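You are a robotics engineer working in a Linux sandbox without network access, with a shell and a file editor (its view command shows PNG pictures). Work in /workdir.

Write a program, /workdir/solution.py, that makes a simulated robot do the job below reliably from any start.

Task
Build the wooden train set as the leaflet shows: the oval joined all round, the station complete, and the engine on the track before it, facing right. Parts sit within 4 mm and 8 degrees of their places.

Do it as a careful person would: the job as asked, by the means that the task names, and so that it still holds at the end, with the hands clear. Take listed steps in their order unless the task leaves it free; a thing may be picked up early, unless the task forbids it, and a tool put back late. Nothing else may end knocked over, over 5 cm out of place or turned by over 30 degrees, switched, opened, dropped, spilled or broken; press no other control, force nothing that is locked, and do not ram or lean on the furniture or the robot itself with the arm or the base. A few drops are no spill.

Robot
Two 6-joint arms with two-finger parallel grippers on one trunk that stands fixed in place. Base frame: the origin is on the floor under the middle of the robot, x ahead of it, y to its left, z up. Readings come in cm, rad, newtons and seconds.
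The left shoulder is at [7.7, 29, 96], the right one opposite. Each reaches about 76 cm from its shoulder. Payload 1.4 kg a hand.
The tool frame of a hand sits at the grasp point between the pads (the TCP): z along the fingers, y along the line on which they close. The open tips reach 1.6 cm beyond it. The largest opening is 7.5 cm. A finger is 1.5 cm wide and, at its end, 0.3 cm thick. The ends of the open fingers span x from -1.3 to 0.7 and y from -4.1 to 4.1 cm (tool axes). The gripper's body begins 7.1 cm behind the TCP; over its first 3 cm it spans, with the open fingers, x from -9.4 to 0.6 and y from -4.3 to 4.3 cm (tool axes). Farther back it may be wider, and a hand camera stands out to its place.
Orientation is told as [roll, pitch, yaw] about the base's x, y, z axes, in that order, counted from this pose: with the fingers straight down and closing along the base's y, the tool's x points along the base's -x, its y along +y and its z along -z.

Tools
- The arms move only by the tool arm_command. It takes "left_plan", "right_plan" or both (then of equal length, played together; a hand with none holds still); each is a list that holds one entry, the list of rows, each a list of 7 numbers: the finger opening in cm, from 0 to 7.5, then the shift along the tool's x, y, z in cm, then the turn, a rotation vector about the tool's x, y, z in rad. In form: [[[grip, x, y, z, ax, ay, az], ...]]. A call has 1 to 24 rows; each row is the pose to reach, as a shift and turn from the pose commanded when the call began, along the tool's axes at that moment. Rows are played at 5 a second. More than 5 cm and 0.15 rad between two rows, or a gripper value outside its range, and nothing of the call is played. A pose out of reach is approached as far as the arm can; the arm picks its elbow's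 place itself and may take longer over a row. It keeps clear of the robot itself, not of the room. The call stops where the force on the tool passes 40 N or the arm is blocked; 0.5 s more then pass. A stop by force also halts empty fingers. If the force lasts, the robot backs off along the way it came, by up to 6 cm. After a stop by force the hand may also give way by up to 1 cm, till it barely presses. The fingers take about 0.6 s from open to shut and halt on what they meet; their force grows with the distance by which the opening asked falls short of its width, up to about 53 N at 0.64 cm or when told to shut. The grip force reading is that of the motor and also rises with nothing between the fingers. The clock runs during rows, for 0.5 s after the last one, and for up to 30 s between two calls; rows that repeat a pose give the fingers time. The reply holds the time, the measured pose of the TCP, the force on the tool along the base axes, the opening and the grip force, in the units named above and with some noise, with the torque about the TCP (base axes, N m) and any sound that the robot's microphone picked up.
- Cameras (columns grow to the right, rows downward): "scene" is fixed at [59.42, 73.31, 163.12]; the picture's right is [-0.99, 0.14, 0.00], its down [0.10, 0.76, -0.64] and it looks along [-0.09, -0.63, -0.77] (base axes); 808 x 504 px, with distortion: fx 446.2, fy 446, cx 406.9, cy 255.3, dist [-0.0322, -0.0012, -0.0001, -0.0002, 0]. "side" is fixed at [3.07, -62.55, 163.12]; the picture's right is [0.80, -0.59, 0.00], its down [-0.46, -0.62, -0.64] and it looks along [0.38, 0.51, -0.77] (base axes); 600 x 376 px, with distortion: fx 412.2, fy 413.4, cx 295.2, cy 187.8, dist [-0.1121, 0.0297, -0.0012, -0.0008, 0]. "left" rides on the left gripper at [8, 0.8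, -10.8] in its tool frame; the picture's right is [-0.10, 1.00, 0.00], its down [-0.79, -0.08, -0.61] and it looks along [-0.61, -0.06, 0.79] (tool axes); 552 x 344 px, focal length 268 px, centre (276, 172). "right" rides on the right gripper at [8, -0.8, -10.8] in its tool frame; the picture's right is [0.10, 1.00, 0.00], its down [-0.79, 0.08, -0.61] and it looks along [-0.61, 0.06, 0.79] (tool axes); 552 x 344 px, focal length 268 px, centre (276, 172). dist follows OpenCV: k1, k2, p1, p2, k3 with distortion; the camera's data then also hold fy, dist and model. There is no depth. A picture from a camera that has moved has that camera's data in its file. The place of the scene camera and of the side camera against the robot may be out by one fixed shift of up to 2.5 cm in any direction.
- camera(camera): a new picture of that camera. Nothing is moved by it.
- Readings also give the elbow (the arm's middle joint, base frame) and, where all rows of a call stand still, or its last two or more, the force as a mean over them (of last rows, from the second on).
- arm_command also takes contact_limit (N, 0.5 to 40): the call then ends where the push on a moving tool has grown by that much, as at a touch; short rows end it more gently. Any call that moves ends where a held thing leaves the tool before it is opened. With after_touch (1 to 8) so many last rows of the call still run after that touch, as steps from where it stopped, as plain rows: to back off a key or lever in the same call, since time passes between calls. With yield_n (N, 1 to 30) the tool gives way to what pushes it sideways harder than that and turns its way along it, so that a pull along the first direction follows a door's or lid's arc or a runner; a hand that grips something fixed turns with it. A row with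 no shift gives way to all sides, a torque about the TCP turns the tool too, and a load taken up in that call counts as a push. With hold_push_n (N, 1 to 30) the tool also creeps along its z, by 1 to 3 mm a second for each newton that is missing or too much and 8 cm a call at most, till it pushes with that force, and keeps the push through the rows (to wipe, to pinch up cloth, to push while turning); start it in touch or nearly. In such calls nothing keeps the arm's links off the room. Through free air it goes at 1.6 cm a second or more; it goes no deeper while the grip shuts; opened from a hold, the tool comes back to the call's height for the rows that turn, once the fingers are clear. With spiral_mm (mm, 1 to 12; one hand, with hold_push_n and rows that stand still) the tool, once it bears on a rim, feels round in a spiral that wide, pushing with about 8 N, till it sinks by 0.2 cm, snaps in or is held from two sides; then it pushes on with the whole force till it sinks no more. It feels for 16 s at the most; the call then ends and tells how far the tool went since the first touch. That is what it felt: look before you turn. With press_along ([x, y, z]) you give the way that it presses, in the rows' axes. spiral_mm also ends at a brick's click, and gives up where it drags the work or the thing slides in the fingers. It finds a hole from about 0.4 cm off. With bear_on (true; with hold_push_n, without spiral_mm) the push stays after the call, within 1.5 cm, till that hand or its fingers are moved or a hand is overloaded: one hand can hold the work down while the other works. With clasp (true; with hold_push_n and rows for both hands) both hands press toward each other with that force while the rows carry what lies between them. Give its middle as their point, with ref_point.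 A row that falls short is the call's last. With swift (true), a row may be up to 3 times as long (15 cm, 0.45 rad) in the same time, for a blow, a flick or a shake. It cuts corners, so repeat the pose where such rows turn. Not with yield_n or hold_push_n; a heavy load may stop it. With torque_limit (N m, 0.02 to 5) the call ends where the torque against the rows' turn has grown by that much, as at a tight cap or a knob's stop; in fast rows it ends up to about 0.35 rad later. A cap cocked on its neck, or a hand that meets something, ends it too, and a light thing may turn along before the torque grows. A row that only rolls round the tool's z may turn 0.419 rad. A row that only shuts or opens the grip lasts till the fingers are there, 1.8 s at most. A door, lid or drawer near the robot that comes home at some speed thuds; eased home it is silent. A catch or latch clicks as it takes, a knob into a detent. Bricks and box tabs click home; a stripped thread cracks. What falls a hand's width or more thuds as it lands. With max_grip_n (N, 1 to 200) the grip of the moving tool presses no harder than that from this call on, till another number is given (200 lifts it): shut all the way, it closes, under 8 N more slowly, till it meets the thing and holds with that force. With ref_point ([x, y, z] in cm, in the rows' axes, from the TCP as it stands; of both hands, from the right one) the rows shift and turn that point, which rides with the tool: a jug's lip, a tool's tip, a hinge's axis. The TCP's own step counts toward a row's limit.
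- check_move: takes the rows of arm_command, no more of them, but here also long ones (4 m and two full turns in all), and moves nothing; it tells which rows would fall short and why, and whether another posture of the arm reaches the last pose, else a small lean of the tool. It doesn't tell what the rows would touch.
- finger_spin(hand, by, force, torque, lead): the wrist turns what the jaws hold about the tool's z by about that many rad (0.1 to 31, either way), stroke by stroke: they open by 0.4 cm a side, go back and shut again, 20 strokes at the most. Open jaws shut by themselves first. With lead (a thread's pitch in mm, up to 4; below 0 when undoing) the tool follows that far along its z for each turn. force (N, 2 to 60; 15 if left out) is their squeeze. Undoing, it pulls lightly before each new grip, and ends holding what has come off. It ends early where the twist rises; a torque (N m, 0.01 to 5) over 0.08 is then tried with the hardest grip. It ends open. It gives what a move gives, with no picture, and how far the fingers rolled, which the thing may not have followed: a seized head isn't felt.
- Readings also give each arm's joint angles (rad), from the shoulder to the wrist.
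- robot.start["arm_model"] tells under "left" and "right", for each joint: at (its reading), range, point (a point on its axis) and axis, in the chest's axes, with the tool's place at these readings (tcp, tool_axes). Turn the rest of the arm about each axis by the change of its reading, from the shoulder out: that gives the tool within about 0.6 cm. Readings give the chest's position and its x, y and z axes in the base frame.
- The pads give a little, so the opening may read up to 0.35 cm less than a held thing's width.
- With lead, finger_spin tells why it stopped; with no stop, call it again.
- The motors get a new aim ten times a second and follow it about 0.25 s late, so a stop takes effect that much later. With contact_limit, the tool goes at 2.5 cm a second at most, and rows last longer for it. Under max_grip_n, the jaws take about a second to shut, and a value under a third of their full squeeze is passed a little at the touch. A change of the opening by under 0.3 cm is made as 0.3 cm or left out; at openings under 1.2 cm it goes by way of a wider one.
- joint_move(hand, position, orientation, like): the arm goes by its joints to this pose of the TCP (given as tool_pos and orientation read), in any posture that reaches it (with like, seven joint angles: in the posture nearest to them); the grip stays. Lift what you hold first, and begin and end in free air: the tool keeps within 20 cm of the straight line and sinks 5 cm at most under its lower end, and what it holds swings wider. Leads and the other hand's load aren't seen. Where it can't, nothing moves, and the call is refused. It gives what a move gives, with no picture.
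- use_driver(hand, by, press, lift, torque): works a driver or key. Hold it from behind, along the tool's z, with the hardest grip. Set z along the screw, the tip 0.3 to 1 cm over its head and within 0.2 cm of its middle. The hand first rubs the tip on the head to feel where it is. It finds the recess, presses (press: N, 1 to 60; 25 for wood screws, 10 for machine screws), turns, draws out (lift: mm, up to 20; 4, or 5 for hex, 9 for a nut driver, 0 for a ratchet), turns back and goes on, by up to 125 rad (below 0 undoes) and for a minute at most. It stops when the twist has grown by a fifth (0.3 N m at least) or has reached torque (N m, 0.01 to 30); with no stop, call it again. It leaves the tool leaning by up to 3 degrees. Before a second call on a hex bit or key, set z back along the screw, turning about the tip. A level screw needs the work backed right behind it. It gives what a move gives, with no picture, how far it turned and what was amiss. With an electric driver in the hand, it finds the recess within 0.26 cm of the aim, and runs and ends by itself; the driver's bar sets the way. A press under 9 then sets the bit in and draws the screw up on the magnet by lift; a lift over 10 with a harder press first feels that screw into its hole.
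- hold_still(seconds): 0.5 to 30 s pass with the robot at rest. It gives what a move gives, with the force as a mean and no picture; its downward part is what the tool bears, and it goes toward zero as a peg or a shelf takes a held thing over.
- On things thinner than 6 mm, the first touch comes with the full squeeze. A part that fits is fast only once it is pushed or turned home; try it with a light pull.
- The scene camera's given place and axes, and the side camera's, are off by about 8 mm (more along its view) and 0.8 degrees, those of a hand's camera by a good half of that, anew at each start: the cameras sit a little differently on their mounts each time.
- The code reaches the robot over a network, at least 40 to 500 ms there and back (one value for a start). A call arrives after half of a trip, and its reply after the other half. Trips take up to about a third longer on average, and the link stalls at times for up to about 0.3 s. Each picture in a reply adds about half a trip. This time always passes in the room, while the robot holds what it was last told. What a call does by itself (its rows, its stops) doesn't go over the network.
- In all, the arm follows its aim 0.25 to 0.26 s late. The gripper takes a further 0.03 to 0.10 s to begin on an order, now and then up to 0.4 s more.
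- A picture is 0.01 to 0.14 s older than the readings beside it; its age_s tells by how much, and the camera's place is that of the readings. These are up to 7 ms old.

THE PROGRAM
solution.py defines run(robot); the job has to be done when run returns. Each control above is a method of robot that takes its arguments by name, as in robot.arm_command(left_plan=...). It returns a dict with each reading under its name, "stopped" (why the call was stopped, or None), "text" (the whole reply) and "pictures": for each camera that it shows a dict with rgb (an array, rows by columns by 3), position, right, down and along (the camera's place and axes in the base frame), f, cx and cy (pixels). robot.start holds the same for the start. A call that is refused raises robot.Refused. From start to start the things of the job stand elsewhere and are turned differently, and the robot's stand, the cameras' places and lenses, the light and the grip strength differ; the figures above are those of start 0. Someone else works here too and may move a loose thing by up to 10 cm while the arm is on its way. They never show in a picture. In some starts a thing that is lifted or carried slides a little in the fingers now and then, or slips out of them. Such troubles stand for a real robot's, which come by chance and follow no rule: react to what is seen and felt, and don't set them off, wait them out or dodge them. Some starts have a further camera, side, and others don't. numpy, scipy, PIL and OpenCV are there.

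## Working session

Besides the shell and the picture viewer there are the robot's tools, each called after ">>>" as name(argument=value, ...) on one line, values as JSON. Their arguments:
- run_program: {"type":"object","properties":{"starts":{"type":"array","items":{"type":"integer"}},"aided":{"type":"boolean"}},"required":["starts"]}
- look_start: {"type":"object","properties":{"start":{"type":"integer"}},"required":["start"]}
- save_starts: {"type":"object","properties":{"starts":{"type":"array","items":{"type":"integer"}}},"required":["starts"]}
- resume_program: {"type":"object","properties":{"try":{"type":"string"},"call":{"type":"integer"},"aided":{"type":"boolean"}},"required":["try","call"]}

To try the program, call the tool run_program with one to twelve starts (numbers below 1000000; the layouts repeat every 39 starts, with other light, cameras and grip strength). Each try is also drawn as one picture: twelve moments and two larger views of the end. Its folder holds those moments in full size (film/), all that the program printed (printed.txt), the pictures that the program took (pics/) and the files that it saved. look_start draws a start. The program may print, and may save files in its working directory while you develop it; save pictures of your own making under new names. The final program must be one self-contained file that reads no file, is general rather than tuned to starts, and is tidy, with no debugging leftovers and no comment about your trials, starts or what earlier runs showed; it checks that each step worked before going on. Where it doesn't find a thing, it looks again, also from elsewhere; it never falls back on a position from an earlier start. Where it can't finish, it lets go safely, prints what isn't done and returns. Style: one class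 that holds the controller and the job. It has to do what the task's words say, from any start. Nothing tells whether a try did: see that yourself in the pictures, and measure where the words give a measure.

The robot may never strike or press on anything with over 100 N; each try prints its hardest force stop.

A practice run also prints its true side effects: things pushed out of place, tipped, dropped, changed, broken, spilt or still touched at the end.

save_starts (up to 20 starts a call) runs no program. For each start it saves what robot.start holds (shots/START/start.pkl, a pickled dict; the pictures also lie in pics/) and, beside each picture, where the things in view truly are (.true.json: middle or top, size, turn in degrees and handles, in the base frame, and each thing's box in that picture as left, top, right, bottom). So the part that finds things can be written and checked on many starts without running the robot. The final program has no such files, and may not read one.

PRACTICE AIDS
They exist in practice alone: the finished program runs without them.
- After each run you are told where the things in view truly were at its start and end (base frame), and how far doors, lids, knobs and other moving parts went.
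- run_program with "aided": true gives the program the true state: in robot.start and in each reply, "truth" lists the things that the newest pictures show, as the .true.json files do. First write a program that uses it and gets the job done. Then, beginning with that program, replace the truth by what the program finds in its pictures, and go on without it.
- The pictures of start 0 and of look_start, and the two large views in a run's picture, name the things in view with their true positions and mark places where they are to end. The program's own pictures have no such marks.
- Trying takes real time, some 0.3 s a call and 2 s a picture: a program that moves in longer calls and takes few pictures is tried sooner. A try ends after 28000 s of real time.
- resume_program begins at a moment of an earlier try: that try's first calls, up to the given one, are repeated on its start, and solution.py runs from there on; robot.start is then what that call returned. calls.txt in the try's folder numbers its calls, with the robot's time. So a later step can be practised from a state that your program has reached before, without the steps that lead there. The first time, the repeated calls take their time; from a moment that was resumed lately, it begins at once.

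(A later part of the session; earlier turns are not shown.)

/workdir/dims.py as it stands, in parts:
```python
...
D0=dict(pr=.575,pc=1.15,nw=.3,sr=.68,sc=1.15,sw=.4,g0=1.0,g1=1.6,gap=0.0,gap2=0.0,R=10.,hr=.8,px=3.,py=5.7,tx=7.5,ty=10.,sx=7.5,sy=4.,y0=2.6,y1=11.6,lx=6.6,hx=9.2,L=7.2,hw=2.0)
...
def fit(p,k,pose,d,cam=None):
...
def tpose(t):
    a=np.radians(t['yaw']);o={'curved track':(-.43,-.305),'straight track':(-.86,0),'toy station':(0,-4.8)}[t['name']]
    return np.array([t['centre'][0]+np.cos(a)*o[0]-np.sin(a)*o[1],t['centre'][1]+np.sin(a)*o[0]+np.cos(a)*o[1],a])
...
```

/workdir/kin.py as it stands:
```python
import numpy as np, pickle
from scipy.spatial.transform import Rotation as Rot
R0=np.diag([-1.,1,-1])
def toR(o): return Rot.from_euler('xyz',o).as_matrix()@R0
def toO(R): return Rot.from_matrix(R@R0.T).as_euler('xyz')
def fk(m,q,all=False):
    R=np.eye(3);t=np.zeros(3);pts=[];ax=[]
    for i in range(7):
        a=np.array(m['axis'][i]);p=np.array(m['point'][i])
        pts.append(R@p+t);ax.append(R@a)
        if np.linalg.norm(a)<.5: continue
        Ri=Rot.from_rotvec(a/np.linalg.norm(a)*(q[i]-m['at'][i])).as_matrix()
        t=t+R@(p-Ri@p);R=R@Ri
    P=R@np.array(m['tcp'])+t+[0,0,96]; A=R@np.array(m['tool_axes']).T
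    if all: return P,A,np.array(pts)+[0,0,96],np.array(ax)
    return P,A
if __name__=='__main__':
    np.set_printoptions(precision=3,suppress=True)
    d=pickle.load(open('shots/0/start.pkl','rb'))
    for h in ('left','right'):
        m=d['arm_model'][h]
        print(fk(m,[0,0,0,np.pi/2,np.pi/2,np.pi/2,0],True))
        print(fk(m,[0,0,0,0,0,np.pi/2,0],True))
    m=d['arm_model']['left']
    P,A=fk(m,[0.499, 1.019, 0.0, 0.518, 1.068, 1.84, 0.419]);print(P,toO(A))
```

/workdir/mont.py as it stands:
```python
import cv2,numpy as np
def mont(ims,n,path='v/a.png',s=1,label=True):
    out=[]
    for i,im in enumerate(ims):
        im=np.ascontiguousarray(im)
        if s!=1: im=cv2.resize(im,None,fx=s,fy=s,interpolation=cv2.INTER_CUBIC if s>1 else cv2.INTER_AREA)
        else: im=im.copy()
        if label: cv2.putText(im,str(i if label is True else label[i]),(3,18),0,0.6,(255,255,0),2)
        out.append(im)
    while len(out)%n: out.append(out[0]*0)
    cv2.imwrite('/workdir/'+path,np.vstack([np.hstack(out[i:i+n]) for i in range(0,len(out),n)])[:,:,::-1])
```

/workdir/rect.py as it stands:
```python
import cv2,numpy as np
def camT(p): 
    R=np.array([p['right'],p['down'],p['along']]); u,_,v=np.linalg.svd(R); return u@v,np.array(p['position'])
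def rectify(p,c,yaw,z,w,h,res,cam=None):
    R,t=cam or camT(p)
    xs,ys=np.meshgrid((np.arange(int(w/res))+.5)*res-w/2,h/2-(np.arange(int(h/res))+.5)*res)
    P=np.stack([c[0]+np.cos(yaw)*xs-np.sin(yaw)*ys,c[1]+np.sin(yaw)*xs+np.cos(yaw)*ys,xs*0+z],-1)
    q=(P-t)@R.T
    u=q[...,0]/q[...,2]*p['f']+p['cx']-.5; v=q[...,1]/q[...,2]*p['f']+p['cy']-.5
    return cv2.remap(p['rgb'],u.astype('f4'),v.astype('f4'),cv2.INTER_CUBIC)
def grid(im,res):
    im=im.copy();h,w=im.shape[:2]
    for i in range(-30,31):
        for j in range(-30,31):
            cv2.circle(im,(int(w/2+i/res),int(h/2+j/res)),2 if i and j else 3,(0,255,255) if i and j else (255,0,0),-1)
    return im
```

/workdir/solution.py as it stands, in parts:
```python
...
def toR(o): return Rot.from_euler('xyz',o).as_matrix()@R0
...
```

```bash
cd /workdir; cat > an1.py <<'E'
from dims import *
import sys,kin
D=dict(D0,pr=.577,pc=1.15,nw=.32,sr=.7,sc=1.15,sw=.42,gap=.02,gap2=.02,py=6.,lx=6.5)
run=sys.argv[1]
L=pickle.load(open(f'runs/{run}/log.pkl','rb'))
pose=tpose(L[0]['truth'][0]);prev=None
for r in L:
    if r.get('pictures'):
        p=r['pictures'][r['hand']];c0=camT(p)
        g=None
        if prev is not None and r['tag']!='jm': g=(c0[0]@prev[0].T,c0[1]+prev[1])
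        elif prev is not None and prev[2]==r['hand']: g=(c0[0]@prev[0].T,c0[1]+prev[1])
        b=fit(p,'station',pose,D,g)
        if b[0]<250: b=max(b,fit(p,'station',pose,D),key=lambda b:b[0])
        r['fit']=b; r['cam0']=c0
        if b[0]>250: prev=(b[1][0].T@c0[0],b[1][1]-c0[1],r['hand'])
        del p['rgb']
pickle.dump(L,open(f'runs/{run}/fit.pkl','wb'))
E
export OMP_NUM_THREADS=1 OPENBLAS_NUM_THREADS=1; python3 an1.py 007_start0 & python3 an1.py 007_start33; wait
cat > an2.py <<'E'
from dims import *
import sys,kin
L=pickle.load(open(f'runs/{sys.argv[1]}/fit.pkl','rb'))
z=None
for r in L:
    h=r['hand']
    if r['tag']=='jm': continue
    if z is None: z=r
    e=np.array(r[h+'_tool_pos'])-r['cmd'][0]; w=Rot.from_matrix(kin.toR(r[h+'_orientation'])@r['cmd'][1].T).as_rotvec()
    s=''
    if 'fit' in r:
        b=r['fit'];c0=r['cam0'];dR=b[1][0].T@c0[0];tcp=np.array(r[h+'_tool_pos'])
        s=np.round(np.r_[b[1][1]+dR@(tcp-c0[1])-tcp,np.degrees(Rot.from_matrix(dR).as_rotvec())],2)
    if r['tag'] in sys.argv[2:]: print(r['tag'],np.round(r['cmd'][0]-z['cmd'][0],2),np.round(np.array(r[h+'_tool_pos'])-z['cmd'][0],2),np.round(np.array(r[h+'_orientation'])*1000).astype(int),s,r[h+'_wrist_force'])
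E
python3 an2.py 007_start0 t0 t1 t2 r2 hold
```

```text
t0 [0. 0. 0.] [-0.11 -0.02  0.08] [ 7 -4  2] [ 0.23 -0.2  -0.63  0.83 -2.11 -1.37] [-2.2, 0.5, 0.3]
t0 [0.15 0.   0.  ] [ 0.18 -0.05  0.12] [ 5 -5  2] [ 0.25 -0.21 -0.61  0.74 -2.13 -1.36] [-7.5, 4.9, 0.7]
t0 [0.3 0.  0. ] [ 0.32 -0.09  0.17] [ 5 -7  1] [ 0.26 -0.21 -0.63  0.76 -2.06 -1.39] [-1.7, 0.5, 0.0]
t0 [0.45 0.   0.  ] [ 0.42 -0.08  0.1 ] [ 5 -7  1] [ 0.25 -0.21 -0.65  0.8  -2.11 -1.36] [-1.9, 1.1, 0.2]
t0 [0.6 0.  0. ] [ 0.6  -0.09  0.09] [ 3 -7  1] [ 0.26 -0.25 -0.64  0.8  -2.11 -1.35] [-2.3, 1.1, 1.8]
t0 [0.75 0.   0.  ] [ 0.74 -0.05  0.17] [ 5 -5  2] [ 0.25 -0.23 -0.63  0.79 -2.13 -1.37] [-5.5, 2.3, -0.3]
t0 [0.6 0.  0. ] [ 0.75 -0.07  0.16] [ 4 -7  1] [ 0.24 -0.2  -0.63  0.8  -2.06 -1.38] [0.2, -0.5, 0.7]
t0 [0.45 0.   0.  ] [ 0.28 -0.02 -0.16] [10  6 -2] [ 0.26 -0.15 -0.66  0.76 -2.16 -1.36] [-5.6, 3.7, 0.3]
t0 [0.3 0.  0. ] [ 0.32  0.13 -0.24] [10  4  0] [ 0.27 -0.12 -0.68  0.86 -1.92 -1.31] [4.6, -2.7, -0.5]
t0 [0.15 0.   0.  ] [ 0.12  0.18 -0.28] [12  6  0] [ 0.3  -0.08 -0.65  0.81 -2.1  -1.29] [2.2, -1.8, -0.3]
t0 [0. 0. 0.] [-0.02  0.11 -0.27] [10  4 -3] [ 0.31 -0.02 -0.71  0.87 -2.04 -1.21] [7.6, -4.2, -0.3]
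t0 [-0.15  0.    0.  ] [-0.13  0.23 -0.29] [10  6 -2] [ 0.33  0.01 -0.65  0.86 -2.09 -1.15] [2.7, -1.5, -0.3]
t0 [-0.3  0.   0. ] [-0.27  0.2  -0.29] [12  6 -2] [ 0.35 -0.01 -0.66  0.8  -2.09 -1.17] [1.8, -1.4, -0.3]
t0 [-0.45  0.    0.  ] [-0.46  0.19 -0.28] [12  6 -2] [ 0.35  0.01 -0.67  0.79 -2.04 -1.16] [2.5, -0.7, -0.5]
t0 [-0.6  0.   0. ] [-0.58  0.28 -0.26] [12  6 -2] [ 0.38  0.03 -0.66  0.8  -2.02 -1.15] [1.6, -1.2, -1.2]
t0 [-0.75  0.    0.  ] [-0.74  0.28 -0.26] [12  7 -1] [ 0.36  0.01 -0.66  0.81 -1.99 -1.14] [1.5, -0.4, 0.7]
t0 [-0.6  0.   0. ] [-0.68  0.36 -0.28] [12  7  0] [ 0.36 -0.02 -0.65  0.81 -2.13 -1.14] [-6.3, 4.1, -1.4]
t0 [-0.45  0.    0.  ] [-0.42  0.13 -0.03] [ 7 -2 -2] [ 0.37 -0.03 -0.63  0.76 -2.02 -1.19] [-1.8, 1.0, -0.4]
t0 [-0.3  0.   0. ] [-0.32  0.04  0.08] [ 5 -4 -2] [ 0.36 -0.06 -0.62  0.76 -2.14 -1.22] [-3.3, 1.8, -0.5]
t0 [-0.15  0.    0.  ] [-0.09  0.02  0.17] [ 3 -7  0] [ 0.33 -0.08 -0.63  0.75 -2.05 -1.24] [-1.3, 1.8, 0.2]
t1 [-0.15  0.15  0.  ] [-0.06  0.08  0.17] [ 3 -7  2] [ 0.29 -0.14 -0.63  0.77 -2.02 -1.31] [0.3, -0.2, 0.8]
t1 [-0.15  0.3   0.  ] [-0.19  0.24  0.01] [ 7 -3  2] [ 0.26 -0.2  -0.64  0.8  -2.03 -1.4 ] [1.3, -1.2, 0.0]
t1 [-0.15  0.45  0.  ] [-0.14  0.41 -0.03] [ 7 -2  2] [ 0.25 -0.2  -0.65  0.83 -2.02 -1.36] [1.3, -0.8, -0.7]
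t1 [-0.15  0.6   0.  ] [-0.14  0.57 -0.08] [9 0 2] [ 0.25 -0.19 -0.63  0.77 -2.02 -1.39] [1.6, -1.4, -0.1]
t1 [-0.15  0.75  0.  ] [-0.22  0.72 -0.18] [11  4  0] [ 0.25 -0.17 -0.65  0.84 -2.05 -1.39] [6.9, -4.4, -1.1]
t1 [-0.15  0.9   0.  ] [-0.27  0.9  -0.3 ] [12  7  2] [ 0.25 -0.18 -0.66  0.79 -1.95 -1.41] [2.6, -2.0, 1.0]
t1 [-0.15  0.75  0.  ] [-0.34  0.83 -0.32] [12  7  0] [ 0.3  -0.12 -0.65  0.78 -1.99 -1.35] [-1.9, 1.4, 0.1]
t1 [-0.15  0.6   0.  ] [-0.31  0.81 -0.29] [12  7  0] [ 0.4  -0.01 -0.66  0.83 -2.15 -1.16] [-0.3, 0.0, -1.0]
t1 [-0.15  0.45  0.  ] [-0.2   0.65 -0.18] [ 9  1 -2] [ 0.37 -0.04 -0.64  0.78 -2.09 -1.19] [-0.7, 0.3, -0.3]
t1 [-0.15  0.3   0.  ] [-0.08  0.45 -0.03] [ 7 -2 -2] [ 0.38  0.   -0.62  0.79 -2.08 -1.16] [-3.9, 2.7, -0.9]
t1 [-0.15  0.15  0.  ] [-0.04  0.37  0.11] [ 5 -3 -2] [ 0.41  0.01 -0.62  0.77 -2.11 -1.12] [-4.2, 2.5, 0.1]
t1 [-0.15  0.    0.  ] [-0.02  0.13  0.19] [ 3 -7 -4] [ 0.39 -0.01 -0.6   0.79 -2.07 -1.13] [-2.3, 1.4, 0.1]
t1 [-0.15 -0.15  0.  ] [-0.02  0.04  0.13] [ 3 -7 -2] [ 0.41 -0.03 -0.61  0.77 -2.09 -1.13] [-1.9, 2.2, 0.5]
t1 [-0.15 -0.3   0.  ] [-0.03 -0.12  0.15] [ 3 -5 -2] [ 0.39  0.01 -0.62  0.8  -2.06 -1.12] [-3.7, 2.5, -0.2]
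t1 [-0.15 -0.45  0.  ] [ 0.   -0.27  0.13] [ 3 -5 -2] [ 0.39  0.01 -0.63  0.79 -2.12 -1.1 ] [-4.0, 4.2, -0.9]
t1 [-0.15 -0.6   0.  ] [ 0.02 -0.41  0.15] [ 3 -5 -2] [ 0.42 -0.01 -0.62  0.76 -2.13 -1.14] [-2.4, 3.1, -0.3]
t1 [-0.15 -0.45  0.  ] [ 0.05 -0.4   0.16] [ 4 -7 -1] [ 0.4  -0.03 -0.63  0.79 -2.1  -1.15] [0.8, -0.5, 0.6]
t1 [-0.15 -0.3   0.  ] [ 0.06 -0.32  0.14] [ 3 -5  0] [ 0.25 -0.19 -0.68  0.81 -2.   -1.35] [1.7, -2.2, 1.2]
t1 [-0.15 -0.15  0.  ] [-0.08 -0.11 -0.03] [7 0 2] [ 0.33 -0.04 -0.66  0.82 -2.03 -1.18] [2.1, -1.7, 0.7]
t1 [-0.15  0.    0.  ] [-0.14 -0.03 -0.16] [9 2 2] [ 0.25 -0.18 -0.66  0.79 -2.02 -1.4 ] [1.4, -0.4, 0.6]
t2 [-0.15  0.    0.15] [-0.19  0.01 -0.18] [10  3  1] [ 0.25 -0.18 -0.67  0.79 -2.02 -1.38] [1.5, -2.0, -0.5]
t2 [-0.15  0.    0.3 ] [-0.24  0.05 -0.14] [12  7  2] [ 0.26 -0.18 -0.69  0.83 -2.03 -1.36] [1.0, 0.1, -0.5]
t2 [-0.15  0.    0.45] [-0.22  0.05  0.07] [9 3 2] [ 0.27 -0.17 -0.67  0.77 -2.01 -1.38] [2.0, -0.5, -1.9]
t2 [-0.15  0.    0.6 ] [-0.29  0.06  0.08] [11  7  2] [ 0.24 -0.18 -0.67  0.78 -2.11 -1.39] [-0.5, -0.2, 0.4]
t2 [-0.15  0.    0.75] [-0.31  0.11  0.34] [11  7  2] [ 0.26 -0.19 -0.65  0.76 -2.07 -1.38] [1.9, -0.7, -1.3]
t2 [-0.15  0.    0.9 ] [-0.32  0.06  0.42] [12  7  2] [ 0.28 -0.15 -0.68  0.72 -2.07 -1.37] [0.3, 0.0, -1.0]
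t2 [-0.15  0.    0.75] [-0.29  0.1   0.41] [12  7  2] [ 0.25 -0.18 -0.67  0.8  -2.05 -1.38] [0.7, -0.2, -0.4]
t2 [-0.15  0.    0.6 ] [-0.22  0.07  0.4 ] [9 3 2] [ 0.25 -0.16 -0.66  0.83 -2.06 -1.35] [2.2, -1.8, -0.1]
t2 [-0.15  0.    0.45] [-0.19  0.05  0.38] [9 2 2] [ 0.25 -0.16 -0.66  0.78 -2.05 -1.38] [1.9, -0.4, -0.1]
t2 [-0.15  0.    0.3 ] [-0.27  0.08  0.2 ] [9 3 2] [ 0.23 -0.16 -0.64  0.76 -2.08 -1.39] [-1.4, 1.2, -0.1]
t2 [-0.15  0.    0.15] [-0.12  0.    0.19] [ 7 -2  2] [ 0.25 -0.17 -0.64  0.77 -2.03 -1.35] [0.8, -0.9, 0.7]
t2 [-0.15  0.    0.  ] [-0.08 -0.03  0.17] [ 5 -3  2] [ 0.25 -0.16 -0.64  0.79 -2.04 -1.32] [1.0, 0.9, 1.0]
t2 [-0.15  0.   -0.15] [-0.12 -0.04  0.08] [ 5 -3  2] [ 0.26 -0.15 -0.65  0.76 -2.01 -1.36] [0.5, -0.7, 0.0]
t2 [-0.15  0.   -0.3 ] [-0.06 -0.05 -0.01] [ 3 -5  2] [ 0.26 -0.16 -0.63  0.8  -2.02 -1.35] [0.8, 0.4, 1.0]
t2 [-0.15  0.   -0.45] [-0.05 -0.05 -0.09] [ 3 -7  2] [ 0.26 -0.16 -0.59  0.81 -2.04 -1.31] [1.5, -1.2, 1.9]
t2 [-0.15  0.   -0.6 ] [-0.04 -0.03 -0.21] [ 3 -7  2] [ 0.25 -0.19 -0.61  0.81 -2.07 -1.35] [-0.3, -1.2, 0.6]
t2 [-0.15  0.   -0.45] [-0.05 -0.11 -0.19] [ 3 -7  0] [ 0.26 -0.15 -0.66  0.82 -2.07 -1.33] [5.9, -3.3, -1.4]
t2 [-0.15  0.   -0.3 ] [-0.1  -0.03 -0.22] [ 5 -5  0] [ 0.3  -0.14 -0.62  0.81 -2.07 -1.32] [-1.1, 1.0, 0.2]
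t2 [-0.15  0.   -0.15] [-0.09  0.01 -0.13] [ 5 -4  2] [ 0.29 -0.19 -0.64  0.74 -2.15 -1.36] [-3.7, 2.5, -0.8]
t2 [-0.15  0.    0.  ] [-0.14  0.03 -0.05] [7 0 2] [ 0.27 -0.19 -0.64  0.78 -2.11 -1.36] [-1.1, 0.1, -0.2]
r2 [-0.15  0.    0.  ] [-0.09  0.06  0.2 ] [ 1 -2  4] [ 0.3  -0.1  -0.61  0.77 -2.12 -1.29] [-2.5, 1.5, 0.5]
r2 [-0.15  0.    0.  ] [-0.02  0.    0.2 ] [ 0 -4 14] [ 0.25 -0.19 -0.66  0.83 -2.   -1.38] [1.5, 0.2, 0.3]
r2 [-0.15  0.    0.  ] [-0.11 -0.15  0.17] [ 2 -5 17] [ 0.31 -0.02 -0.66  0.78 -1.93 -1.21] [5.8, -3.4, -0.9]
r2 [-0.15  0.    0.  ] [-0.13 -0.13  0.08] [ 0 -5 25] [ 0.29 -0.06 -0.67  0.8  -2.01 -1.27] [4.6, -1.9, -0.6]
r2 [-0.15  0.    0.  ] [-0.16  0.08 -0.09] [ 4 -2 33] [ 0.28 -0.17 -0.68  0.76 -2.07 -1.45] [-1.7, 0.4, -0.4]
r2 [-0.15  0.    0.  ] [-0.19  0.05 -0.05] [ 4  0 38] [ 0.29 -0.15 -0.65  0.74 -2.08 -1.39] [-1.8, 0.4, -0.5]
r2 [-0.15  0.    0.  ] [-0.19  0.04 -0.05] [ 4  0 38] [ 0.28 -0.15 -0.65  0.74 -2.07 -1.39] [-1.6, 1.6, 0.0]
r2 [-0.15  0.    0.  ] [-0.13  0.03  0.04] [ 3  0 36] [ 0.27 -0.15 -0.63  0.73 -2.11 -1.35] [-1.6, 0.2, -0.4]
r2 [-0.15  0.    0.  ] [-0.21 -0.09  0.07] [ 2 -2 24] [ 0.29 -0.12 -0.65  0.75 -2.05 -1.17] [2.7, 0.0, -0.5]
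r2 [-0.15  0.    0.  ] [-0.14  0.05  0.02] [ 4  0 24] [ 0.31 -0.15 -0.62  0.72 -2.13 -1.22] [-8.9, 4.2, 0.4]
r2 [-0.15  0.    0.  ] [-0.09  0.01  0.07] [ 2 -4 14] [ 0.3  -0.1  -0.65  0.8  -2.03 -1.22] [1.7, -0.3, -0.2]
r2 [-0.15  0.    0.  ] [-0.17 -0.02  0.07] [ 2 -2  7] [ 0.34 -0.06 -0.63  0.77 -2.06 -1.15] [-0.9, -0.4, -0.1]
r2 [-0.15  0.    0.  ] [-0.14  0.05  0.09] [ 2 -4 -4] [ 0.33 -0.1  -0.64  0.79 -1.96 -1.17] [-0.7, 0.6, 0.9]
r2 [-0.15  0.    0.  ] [-0.12  0.08  0.1 ] [ 2 -4 -7] [ 0.31 -0.08 -0.64  0.78 -1.98 -1.16] [2.0, -0.8, 0.6]
r2 [-0.15  0.    0.  ] [-0.17  0.07  0.09] [  2  -3 -18] [ 0.34 -0.   -0.65  0.74 -2.1  -1.12] [-1.3, 0.9, 0.9]
r2 [-0.15  0.    0.  ] [-0.18  0.09  0.09] [  2  -3 -28] [ 0.36 -0.01 -0.66  0.7  -2.08 -1.11] [-2.3, 1.4, 0.2]
r2 [-0.15  0.    0.  ] [-0.09  0.24  0.05] [  2  -2 -23] [ 0.34 -0.06 -0.65  0.7  -2.11 -1.18] [-7.1, 4.8, -0.6]
r2 [-0.15  0.    0.  ] [-0.15  0.11  0.07] [  2  -2 -18] [ 0.36 -0.07 -0.61  0.69 -2.12 -1.22] [-6.2, 4.0, 0.1]
r2 [-0.15  0.    0.  ] [-0.14  0.06  0.09] [  2  -3 -12] [ 0.33 -0.07 -0.65  0.75 -2.07 -1.2 ] [0.1, 0.8, 1.1]
r2 [-0.15  0.    0.  ] [-0.14  0.06  0.09] [ 2 -3 -7] [ 0.34 -0.05 -0.61  0.76 -2.06 -1.22] [-0.2, 1.0, 0.1]
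hold [-0.15  0.    0.  ] [-0.14  0.06  0.09] [ 2 -3 -7]  [0.0, -0.2, 0.1]
hold [-0.15  0.    0.  ] [-0.14  0.06  0.09] [ 2 -3 -7]  [0.0, -0.1, 0.6]
hold [-0.15  0.    0.  ] [-0.14  0.06  0.09] [ 2 -3 -7]  [-0.3, -0.7, 0.6]
hold [-0.15  0.    0.  ] [-0.14  0.06  0.09] [ 2 -3 -7]  [-0.9, 0.3, 0.6]
```

```bash
cd /workdir; cat > kin2.py <<'E'
import numpy as np
from scipy.spatial.transform import Rotation as Rot
from kin import toR,toO
def rx(a): c,s=np.cos(a),np.sin(a);return np.array([[1,0,0],[0,c,-s],[0,s,c]])
def ry(a): c,s=np.cos(a),np.sin(a);return np.array([[c,0,s],[0,1,0],[-s,0,c]])
def rz(a): c,s=np.cos(a),np.sin(a);return np.array([[c,-s,0],[s,c,0],[0,0,1]])
def fk(sg,q,full=False):
    R=rz(-sg*q[0]);p=np.array([6,30*sg,96.]);P=[p];A=[R@[0,0,-sg]]
    p=p+R@[2,0,0];P.append(p);A.append(R[:,1]);R=R@ry(q[1])
    p=p+R@[0,0,26.4];P.append(p);A.append(R[:,1]);R=R@ry(q[2]-np.pi/2)
    p=p+R@[24.5,0,6];P.append(p);A.append(R[:,1]);R=R@ry(q[3]-np.pi/2)
    p=p+R@[0,0,-7.4];P.append(p);A.append(sg*R[:,0]);R=R@rx(sg*(q[4]-np.pi/2))
    P.append(p);A.append(sg*R[:,2]);R=R@rz(sg*q[5])
    p=p+R@[-4.4,0,-16.63];R=R@np.diag([-1,1,-1])
    if full: return p,R,np.array(P),np.array(A)
    return p,R
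def ik(sg,p,R,q):
    q=np.array(q,float)
    for _ in range(6):
        a,B,P,A=fk(sg,q,True);J=np.vstack([np.cross(A,a-P).T,A.T])
        q+=np.linalg.solve(J,np.r_[p-a,Rot.from_matrix(R@B.T).as_rotvec()])
    return q
def rq(r,h): return np.delete(r[h+'_joint angles'],2)
E
cat > an3.py <<'E'
import pickle,sys
from kin2 import *
np.set_printoptions(precision=1,suppress=True,linewidth=160)
L=pickle.load(open(f'runs/{sys.argv[1]}/fit.pkl','rb'))
E=[]
for r in L:
    h=r['hand'];sg=1 if h=='left' else -1
    p,R=fk(sg,rq(r,h));E.append(np.r_[p-r[h+'_tool_pos'],1000*Rot.from_matrix(R@toR(r[h+'_orientation']).T).as_rotvec()])
print(np.round(np.mean(E,0),3).tolist(),np.round(np.std(E,0),3).tolist())
import matplotlib; matplotlib.use('Agg'); import matplotlib.pyplot as plt
Q=[];C=[]
for r in L:
    h=r['hand'];sg=1 if h=='left' else -1
    if r['tag']=='jm': continue
    Q.append(rq(r,h));C.append(ik(sg,*r['cmd'],rq(r,h)))
Q=np.array(Q)*1000;C=np.array(C)*1000
f,a=plt.subplots(6,1,figsize=(16,13))
for j in range(6): a[j].plot(C[:,j]-C[0,j],'.-');a[j].plot(Q[:,j]-C[0,j],'.-');a[j].grid()
plt.tight_layout();plt.savefig('v/a.png')
for h,sg in(('left',1),('right',-1)):
  e=np.array([1000*(rq(r,h)-ik(sg,*r['cmd'],rq(r,h))) for r in L if r['tag']=='jm' and r['hand']==h]);print(e.mean(0),e.std(0),abs(e).max(0))
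E
python3 an3.py 007_start33;python3 an3.py 007_start0
```

```text
[0.001, 0.003, -0.002, 0.119, -0.044, -0.024] [0.027, 0.028, 0.028, 0.969, 1.133, 1.008]
[-0.003, -0.003, -0.004, 0.238, -0.092, -0.067] [0.028, 0.027, 0.032, 0.94, 1.193, 0.915]Traceback (most recent call last):
  File "/workdir/an3.py", line 10, in <module>
    import matplotlib; matplotlib.use('Agg'); import matplotlib.pyplot as plt
    ^^^^^^^^^^^^^^^^^
ModuleNotFoundError: No module named 'matplotlib'
Traceback (most recent call last):
  File "/workdir/an3.py", line 10, in <module>
    import matplotlib; matplotlib.use('Agg'); import matplotlib.pyplot as plt
    ^^^^^^^^^^^^^^^^^
ModuleNotFoundError: No module named 'matplotlib'
```

```bash
cd /workdir; pip list 2>/dev/null | head -30; which gcc g++ cc; cat >> mont.py <<'E'
def plot(panels,path='v/a.png',W=1500,H=170,xs=None):
    out=[];cols=[(0,0,255),(255,100,0),(0,160,0),(200,0,200),(0,0,0),(0,180,180)]
    for k,ser in enumerate(panels):
        im=np.full((H,W,3),255,np.uint8);lo=min(np.nanmin(s) for s in ser);hi=max(np.nanmax(s) for s in ser)+1e-9
        for f in (0,.25,.5,.75,1):
            y=int(H-10-f*(H-20));cv2.line(im,(50,y),(W,y),(220,220,220));cv2.putText(im,'%.3g'%(lo+f*(hi-lo)),(0,y+4),0,.4,(0,0,0))
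        for s,c in zip(ser,cols):
            x=np.arange(len(s)) if xs is None else np.array(xs[k]);x=(x-x.min())/(np.ptp(x)+1e-9)
            P=np.c_[55+x*(W-65),H-10-(np.array(s)-lo)/(hi-lo)*(H-20)].astype(np.int32)
            if xs is None: cv2.polylines(im,[P],False,c,1,cv2.LINE_AA)
            for p in P: cv2.circle(im,tuple(map(int,p)),2,c,-1)
        out.append(im)
    cv2.imwrite('/workdir/'+path,np.vstack(out)[:,:,::-1])
E
python3 - <<'E'
import re
s=open('an3.py').read()
s=s.replace("import matplotlib; matplotlib.use('Agg'); import matplotlib.pyplot as plt","from mont import plot")
s=re.sub(r"f,a=plt.*\nfor j.*\nplt.*\n","plot([[C[:,j]-C[0,j],Q[:,j]-C[0,j]] for j in range(6)])\n",s)
open('an3.py','w').write(s)
E
python3 an3.py 007_start33;python3 an3.py 007_start0
```

```text
[0.001, 0.003, -0.002, 0.119, -0.044, -0.024] [0.027, 0.028, 0.028, 0.969, 1.133, 1.008]
[ 0.1 -1.6  4.4 -3.5 -0.7  0.1] [ 2.9 11.4 17.7 10.9  4.5  3.3] [ 9.9 48.7 86.3 50.3  9.4  8.1]
[  0.3 -41.3  85.3 -46.3   0.1  -0.8] [  4.2 173.7 352.9 183.4   3.9   4.1] [  13.7  902.5 1836.4  956.5    6.6    9.2]
[-0.003, -0.003, -0.004, 0.238, -0.092, -0.067] [0.028, 0.027, 0.032, 0.94, 1.193, 0.915]
[ 0.8  0.9 -0.2 -0.6 -0.1  0.7] [3.4 7.  5.5 3.6 4.  4.1] [10.1 13.5 10.9  7.2  8.4  8.2]
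[  1.2   7.8 -12.4   6.2   0.5   0.8] [  3.5  63.5 128.1  64.5   4.2   3.5] [ 13.7 297.4 606.  300.8   6.7   6.5]which: no gcc in (/usr/local/sbin:/usr/local/bin:/usr/sbin:/usr/bin:/sbin:/bin)
which: no g++ in (/usr/local/sbin:/usr/local/bin:/usr/sbin:/usr/bin:/sbin:/bin)
which: no cc in (/usr/local/sbin:/usr/local/bin:/usr/sbin:/usr/bin:/sbin:/bin)
```

View /workdir/v/a.png

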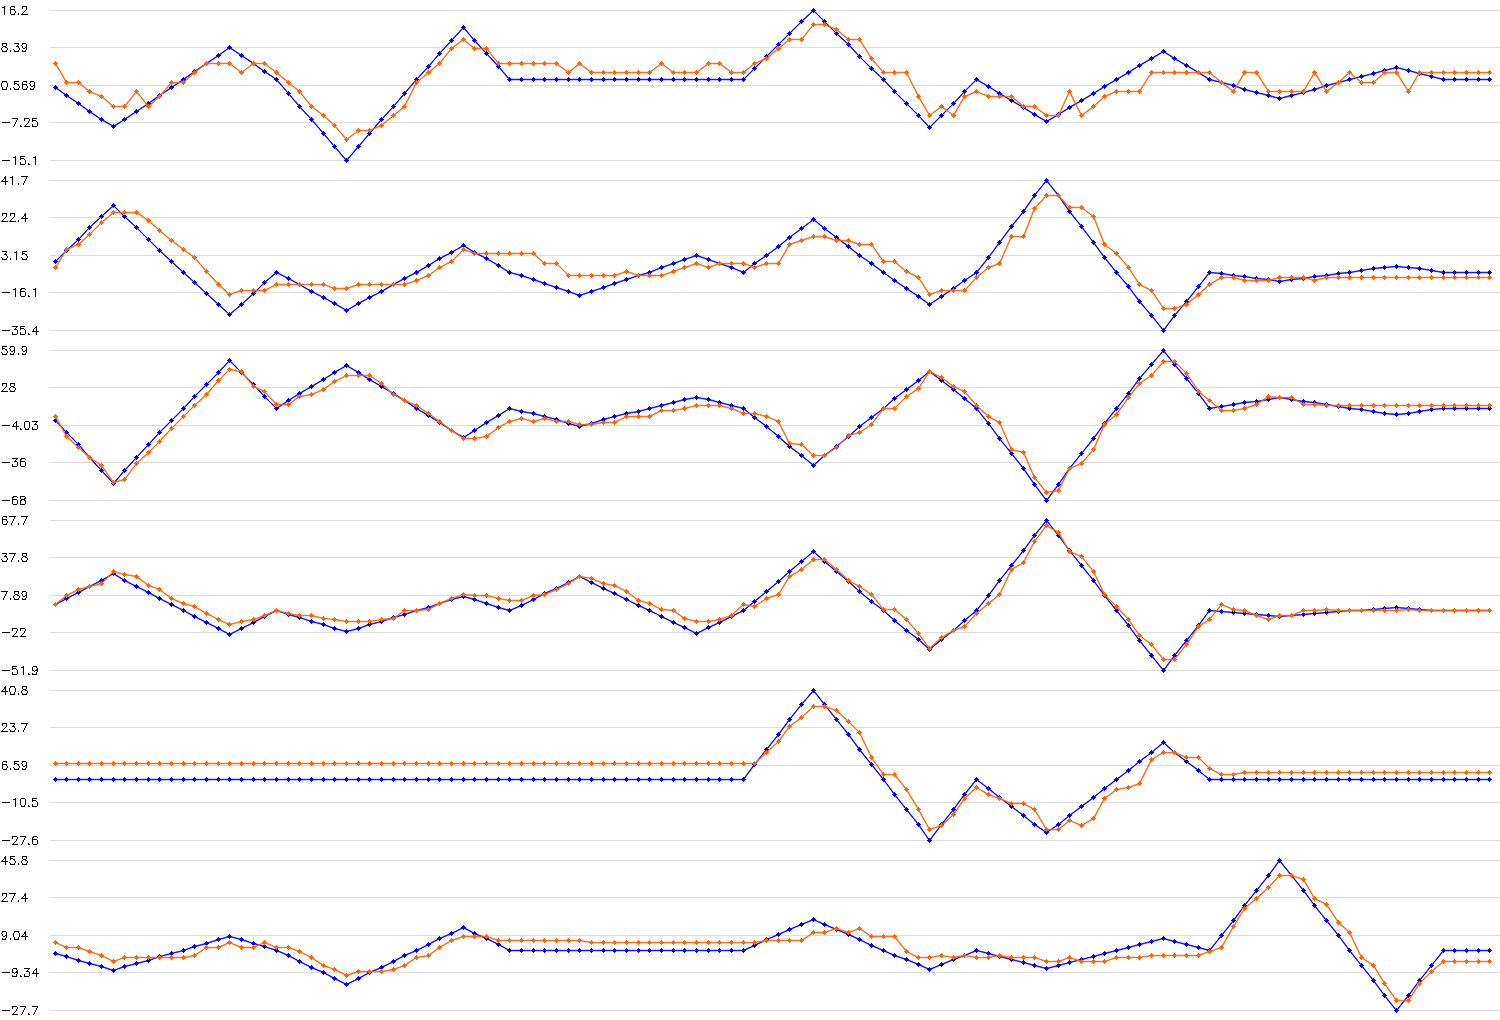

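```bash
cd /workdir; cat > an4.py <<'E'
import pickle,sys
from kin2 import *
from scipy.optimize import least_squares
from mont import plot
np.set_printoptions(precision=2,suppress=True,linewidth=160)
def grav(sg,q):
    p,R,P,A=fk(sg,q,True)
    M=[(1.5,(P[1]+P[2])/2,1),(1.0,(P[2]+P[3])/2,2),(.45,P[4],3),(.9,P[4]+R[:,2]*8,5)]
    return np.array([sum(np.cross(c-P[j],[0,0,-9.81*m])@A[j] for m,c,k in M if k>=j) for j in range(6)])/100
for run in sys.argv[1:]:
  L=pickle.load(open(f'runs/{run}/fit.pkl','rb'))
  for h,sg in(('left',1),('right',-1)):
    D=[r for r in L if r['hand']==h and r['tag']=='jm' and r['fit'][0]>230]
    for r in D:
        r['q']=rq(r,h);r['g']=grav(sg,r['q']);p,R=fk(sg,r['q']);r['m']=(R.T@r['cam0'][0].T,R.T@(r['cam0'][1]-p))
    mR=Rot.from_matrix([r['m'][0] for r in D]).mean().as_matrix();mt=np.mean([r['m'][1] for r in D],0)
    print(run,h,len(D),mt.tolist(),mR.T.round(4).tolist())
    def res(x,use):
        x=x*use;out=[]
        for r in D:
            p,R=fk(sg,r['q']+x[:6]/1000+x[6:12]*r['g']/1000)
            W=Rot.from_rotvec(x[18:21]/1000).as_matrix();c=np.array([43,6,75]);p=c+W@(p-c)+x[21:24];R=W@R
            cR=R@Rot.from_rotvec(x[12:15]/1000).as_matrix()@mR;ct=p+R@(mt+x[15:18])
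            dR=r['fit'][1][0].T@cR.T
            out.append(np.r_[r['fit'][1][1]+dR@(p-ct)-p,Rot.from_matrix(dR).as_rotvec()*20])
        return np.array(out)
    pri=np.r_[[30]*6,[20]*6,[10]*3,[.5]*3,[10]*3,[.5]*3]
    for name,idx in (('none',[]),('off',range(6)),('off+mount',[*range(6),*range(12,18)]),('+grav',range(18)),('+base',range(24))):
        use=np.zeros(24);use[list(idx)]=1
        s=least_squares(lambda x:np.r_[res(x,use).ravel()/.05,x/pri],np.zeros(24),loss='soft_l1',f_scale=3)
        print('  ',name,np.sqrt((res(s.x,use)**2).mean(0)),'\n       ',s.x[list(idx)])
E
python3 an4.py 007_start0 007_start33
```

```text
007_start0 left 23 [7.98770651767623, 0.8118186315820042, -10.893355478277222] [[-0.0983, 0.9952, -0.0002], [-0.787, -0.0779, -0.6121], [-0.6091, -0.06, 0.7908]]
   none [0.27 0.39 0.49 0.31 0.65 0.41] 
        []
   off [0.19 0.25 0.08 0.07 0.13 0.06] 
        [ 16.2    1.56  17.21 -36.7   28.61  -6.19]
   off+mount [0.07 0.07 0.09 0.04 0.05 0.05] 
        [ 16.97  -8.7   19.54 -27.11  32.41  -5.02   5.43  -5.54   0.16  -0.23   0.11   0.44]
   +grav [0.06 0.07 0.05 0.04 0.05 0.05] 
        [ 17.24 -25.27  24.18 -21.93  32.49  -4.99   0.     1.44  -1.75  10.68   6.66   0.     5.87  -5.42  -0.08  -0.23   0.12   0.65]
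   +base [0.05 0.07 0.03 0.03 0.04 0.05] 
        [ 11.99   1.99  -3.17 -21.89  25.65  -8.47   0.     0.72   1.94   8.85   9.16   0.     6.02  -5.06   0.22  -0.23   0.13   0.61   0.05 -12.96  -0.85  -0.02
  -0.02   0.55]
007_start0 right 16 [8.016516118178801, -0.7667238865376456, -10.746865133114756] [[0.0957, 0.9954, 0.0003], [-0.7868, 0.0758, -0.6125], [-0.6097, 0.0584, 0.7905]]
   none [0.6  1.04 0.49 0.65 0.91 0.45] 
        []
   off [0.61 0.54 0.37 0.2  0.22 0.06] 
        [ 17.84 -25.93  59.62 -82.39  13.45  39.33]
   off+mount [0.37 0.35 0.4  0.2  0.21 0.06] 
        [ 18.96 -47.08  58.44 -58.19  11.01  36.92   6.03  -3.64   2.82  -0.35   0.2    1.12]
   +grav [0.32 0.31 0.32 0.21 0.17 0.07] 
        [  19.36 -129.76   -0.95  -45.5    14.42   36.99    0.      6.97   11.42   23.7    54.23    0.      3.28  -10.34    3.75   -0.38    0.24    1.68]
   +base [0.22 0.16 0.35 0.16 0.16 0.05] 
        [ -1.08 -23.25 -60.61 -12.76   4.32   9.14  -0.     2.65   5.52  35.85  30.24  -0.    -3.16  -4.     0.53  -0.7    0.18   0.56   3.87 -16.06 -12.46  -1.
  -0.04  -0.51]
007_start33 left 21 [7.516661324338152, 0.7137796883077863, -10.376648441571287] [[-0.097, 0.9953, -0.0], [-0.7868, -0.0767, -0.6124], [-0.6096, -0.0594, 0.7905]]
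   none [1.01 1.21 0.81 0.43 0.23 0.43] 
        []
   off [0.95 0.87 0.25 0.05 0.06 0.06] 
        [ -4.11 -37.21  25.82  14.72  22.83 -27.04]
   off+mount [0.1  0.07 0.07 0.04 0.04 0.06] 
        [  4.93   6.09   6.57  -9.73  23.24 -16.69   1.07  -2.02   1.51   1.47   0.07  -1.21]
   +grav [0.1  0.08 0.07 0.04 0.04 0.06] 
        [  5.12   3.25  18.52  -4.74  23.35 -16.49  -0.     0.15  -3.56   9.58   8.18  -0.     1.1   -2.23   1.54   1.48   0.07  -1.05]
   +base [0.07 0.07 0.03 0.04 0.03 0.04] 
        [ -1.28   8.78   1.92  -4.12   9.25 -19.22  -0.     0.09   0.14   6.95  11.93  -0.     1.77  -2.37   1.84   1.51   0.09  -1.2    9.44 -13.01  -2.43   0.21
   0.04   0.07]
007_start33 right 15 [7.97992046320527, -0.7902992297872241, -10.700136855723004] [[0.0983, 0.9952, 0.0002], [-0.7873, 0.0779, -0.6116], [-0.6087, 0.0599, 0.7912]]
   none [0.75 1.16 0.34 0.48 0.34 0.14] 
        []
   off [0.71 0.68 0.26 0.09 0.12 0.04] 
        [ -4.01 -15.85  36.02   9.38   4.3  -11.92]
   off+mount [0.11 0.1  0.12 0.04 0.06 0.04] 
        [ -6.15  14.36  -0.39  10.23   3.31 -12.76   2.05   6.85  -1.17   0.96  -0.07  -0.62]
   +grav [0.1  0.09 0.12 0.04 0.04 0.04] 
        [ -6.31   7.07  -9.93  16.92   3.22 -12.88  -0.     0.69   0.52  16.01  21.83  -0.     2.17   3.6   -1.32   0.97  -0.06  -0.4 ]
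   +base [0.08 0.08 0.06 0.04 0.04 0.04] 
        [-11.49  -8.71   1.53  25.02 -11.69 -14.31   0.     0.86   0.6   12.16  25.28  -0.    -0.71   4.4   -1.14   0.97  -0.11  -0.54  -8.08 -15.74   2.65   0.49
   0.18  -0.4 ]
```

```bash
cd /workdir; cat > solution.py <<'E'
import numpy as np, pickle, time, os, sys
sys.path.insert(0,'/workdir')
from kin2 import *
def run(robot):
    log=[]
    def jm(h,p,o,cams=()):
        try:
            r=robot.joint_move(hand=h,position=list(map(float,p)),orientation=list(map(float,o)))
        except robot.Refused as e:
            print('refused',h,p,o,e);return False
        snap(r,cams)
    def snap(r,cams):
        if cams:
            r['pictures']={c:robot.camera(camera=c)['pictures'][c] for c in cams}; log.append(r)
    def grip(h,w,cams):
        snap(robot.arm_command(**{h+'_plan':[[[w,0,0,0,0,0,0]]*3]}),cams)
    jm('left',[36,8,90],[0,0,0])
    jm('right',[36,-14,96],[0,-0.7,1.57],['right','scene'])
    jm('left',[36,8,90],[0,0,-1.57],['right','scene'])
    jm('left',[36,8,90],[0,0,0.7],['right','scene'])
    jm('left',[36,8,90],[0,0,-0.8],['right','scene'])
    jm('right',[36,-24,98],[0,-0.9,1.57],['right','scene'])
    jm('left',[36,8,90],[0,0,0.0],['right','scene'])
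    jm('right',[28,-42,96],[0,0,0])
    jm('left',[36,8,88],[0,0,0])
    for w in (7.5,6,4,2,0,7.5): grip('left',w,['left'])
    jm('left',[50,20,95],[0,-.6,0],['left'])
    jm('left',[60,24,88],[0,-.7,0],['left'])
    jm('left',[60,24,88],[0,-.9,0],['left'])
    pickle.dump(log,open('log.pkl','wb'))
E
```

```text
(no output)
```

>>> run_program(starts=[8])

```text
start 8: the program ran to its end; ended at 24 s after 39 calls; force stops 0; side effects: none; picture: runs/008_start8/film.png
truly, at the start (base frame, cm): toy station middle [37.0, 7.5, 74.9], turned 155.0 degrees; curved track middle [51.2, -12.1, 74.6], turned -74.0 degrees; curved track middle [41.9, -14.5, 74.6], turned 83.0 degrees; curved track middle [34.0, -15.0, 74.6], turned -104.0 degrees; curved track middle [21.7, -12.3, 74.6], turned -71.0 degrees; straight track middle [35.9, -29.0, 74.6], turned -1.0 degrees; curved track middle [59.3, 43.0, 74.6], turned -167.0 degrees; curved track middle [43.3, 26.4, 74.6], turned -92.0 degrees; curved track middle [35.5, 33.8, 74.6], turned 73.0 degrees; curved track middle [25.6, 33.2, 74.6], turned -103.0 degrees; toy engine middle [32.1, 50.3, 76.6], turned -3.0 degrees; roof post middle [23.0, -24.5, 77.0], turned 140.0 degrees; roof post middle [60.5, -30.0, 77.0], turned -71.0 degrees; toy signal middle [50.2, -21.2, 77.5], turned -126.0 degrees; toy tree middle [53.9, 19.2, 77.3], turned 125.0 degrees; toy tree middle [62.6, -20.3, 77.3], turned 148.0 degrees
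truly, at the end (base frame, cm): toy station middle [37.0, 7.5, 74.9], turned 155.0 degrees; curved track middle [51.2, -12.1, 74.6], turned -74.0 degrees; curved track middle [41.9, -14.5, 74.6], turned 83.0 degrees; curved track middle [34.0, -15.0, 74.6], turned -104.0 degrees; curved track middle [21.7, -12.3, 74.6], turned -71.0 degrees; straight track middle [35.9, -29.0, 74.6], turned -1.0 degrees; curved track middle [59.3, 43.0, 74.6], turned -167.0 degrees; curved track middle [43.3, 26.4, 74.6], turned -92.0 degrees; curved track middle [35.5, 33.8, 74.6], turned 73.0 degrees; curved track middle [25.6, 33.2, 74.6], turned -103.0 degrees; toy engine middle [32.1, 50.3, 76.6], turned -3.0 degrees; roof post middle [23.0, -24.5, 77.0], turned 140.0 degrees; roof post middle [60.5, -30.0, 77.0], turned -71.0 degrees; toy signal middle [50.2, -21.2, 77.5], turned -126.0 degrees; toy tree middle [53.9, 19.2, 77.3], turned 125.0 degrees; toy tree middle [62.6, -20.3, 77.3], turned 148.0 degrees
```

```bash
cd /workdir; python3 -c "
import pickle
from mont import *
L=pickle.load(open('runs/008_start8/log.pkl','rb'))
mont([r['pictures']['right']['rgb'][::-1,::-1] for r in L[:6]]+[r['pictures']['left']['rgb'][::-1,::-1] for r in L[7:11]]+[r['pictures']['scene']['rgb'][60:404,100:652] for r in (L[0],L[1])],3)
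mont([r['pictures']['left']['rgb'][::-1,::-1][100:,60:500] for r in L[-2:]],1,'v/b.png',s=3)
"
```

```text
(no output)
```

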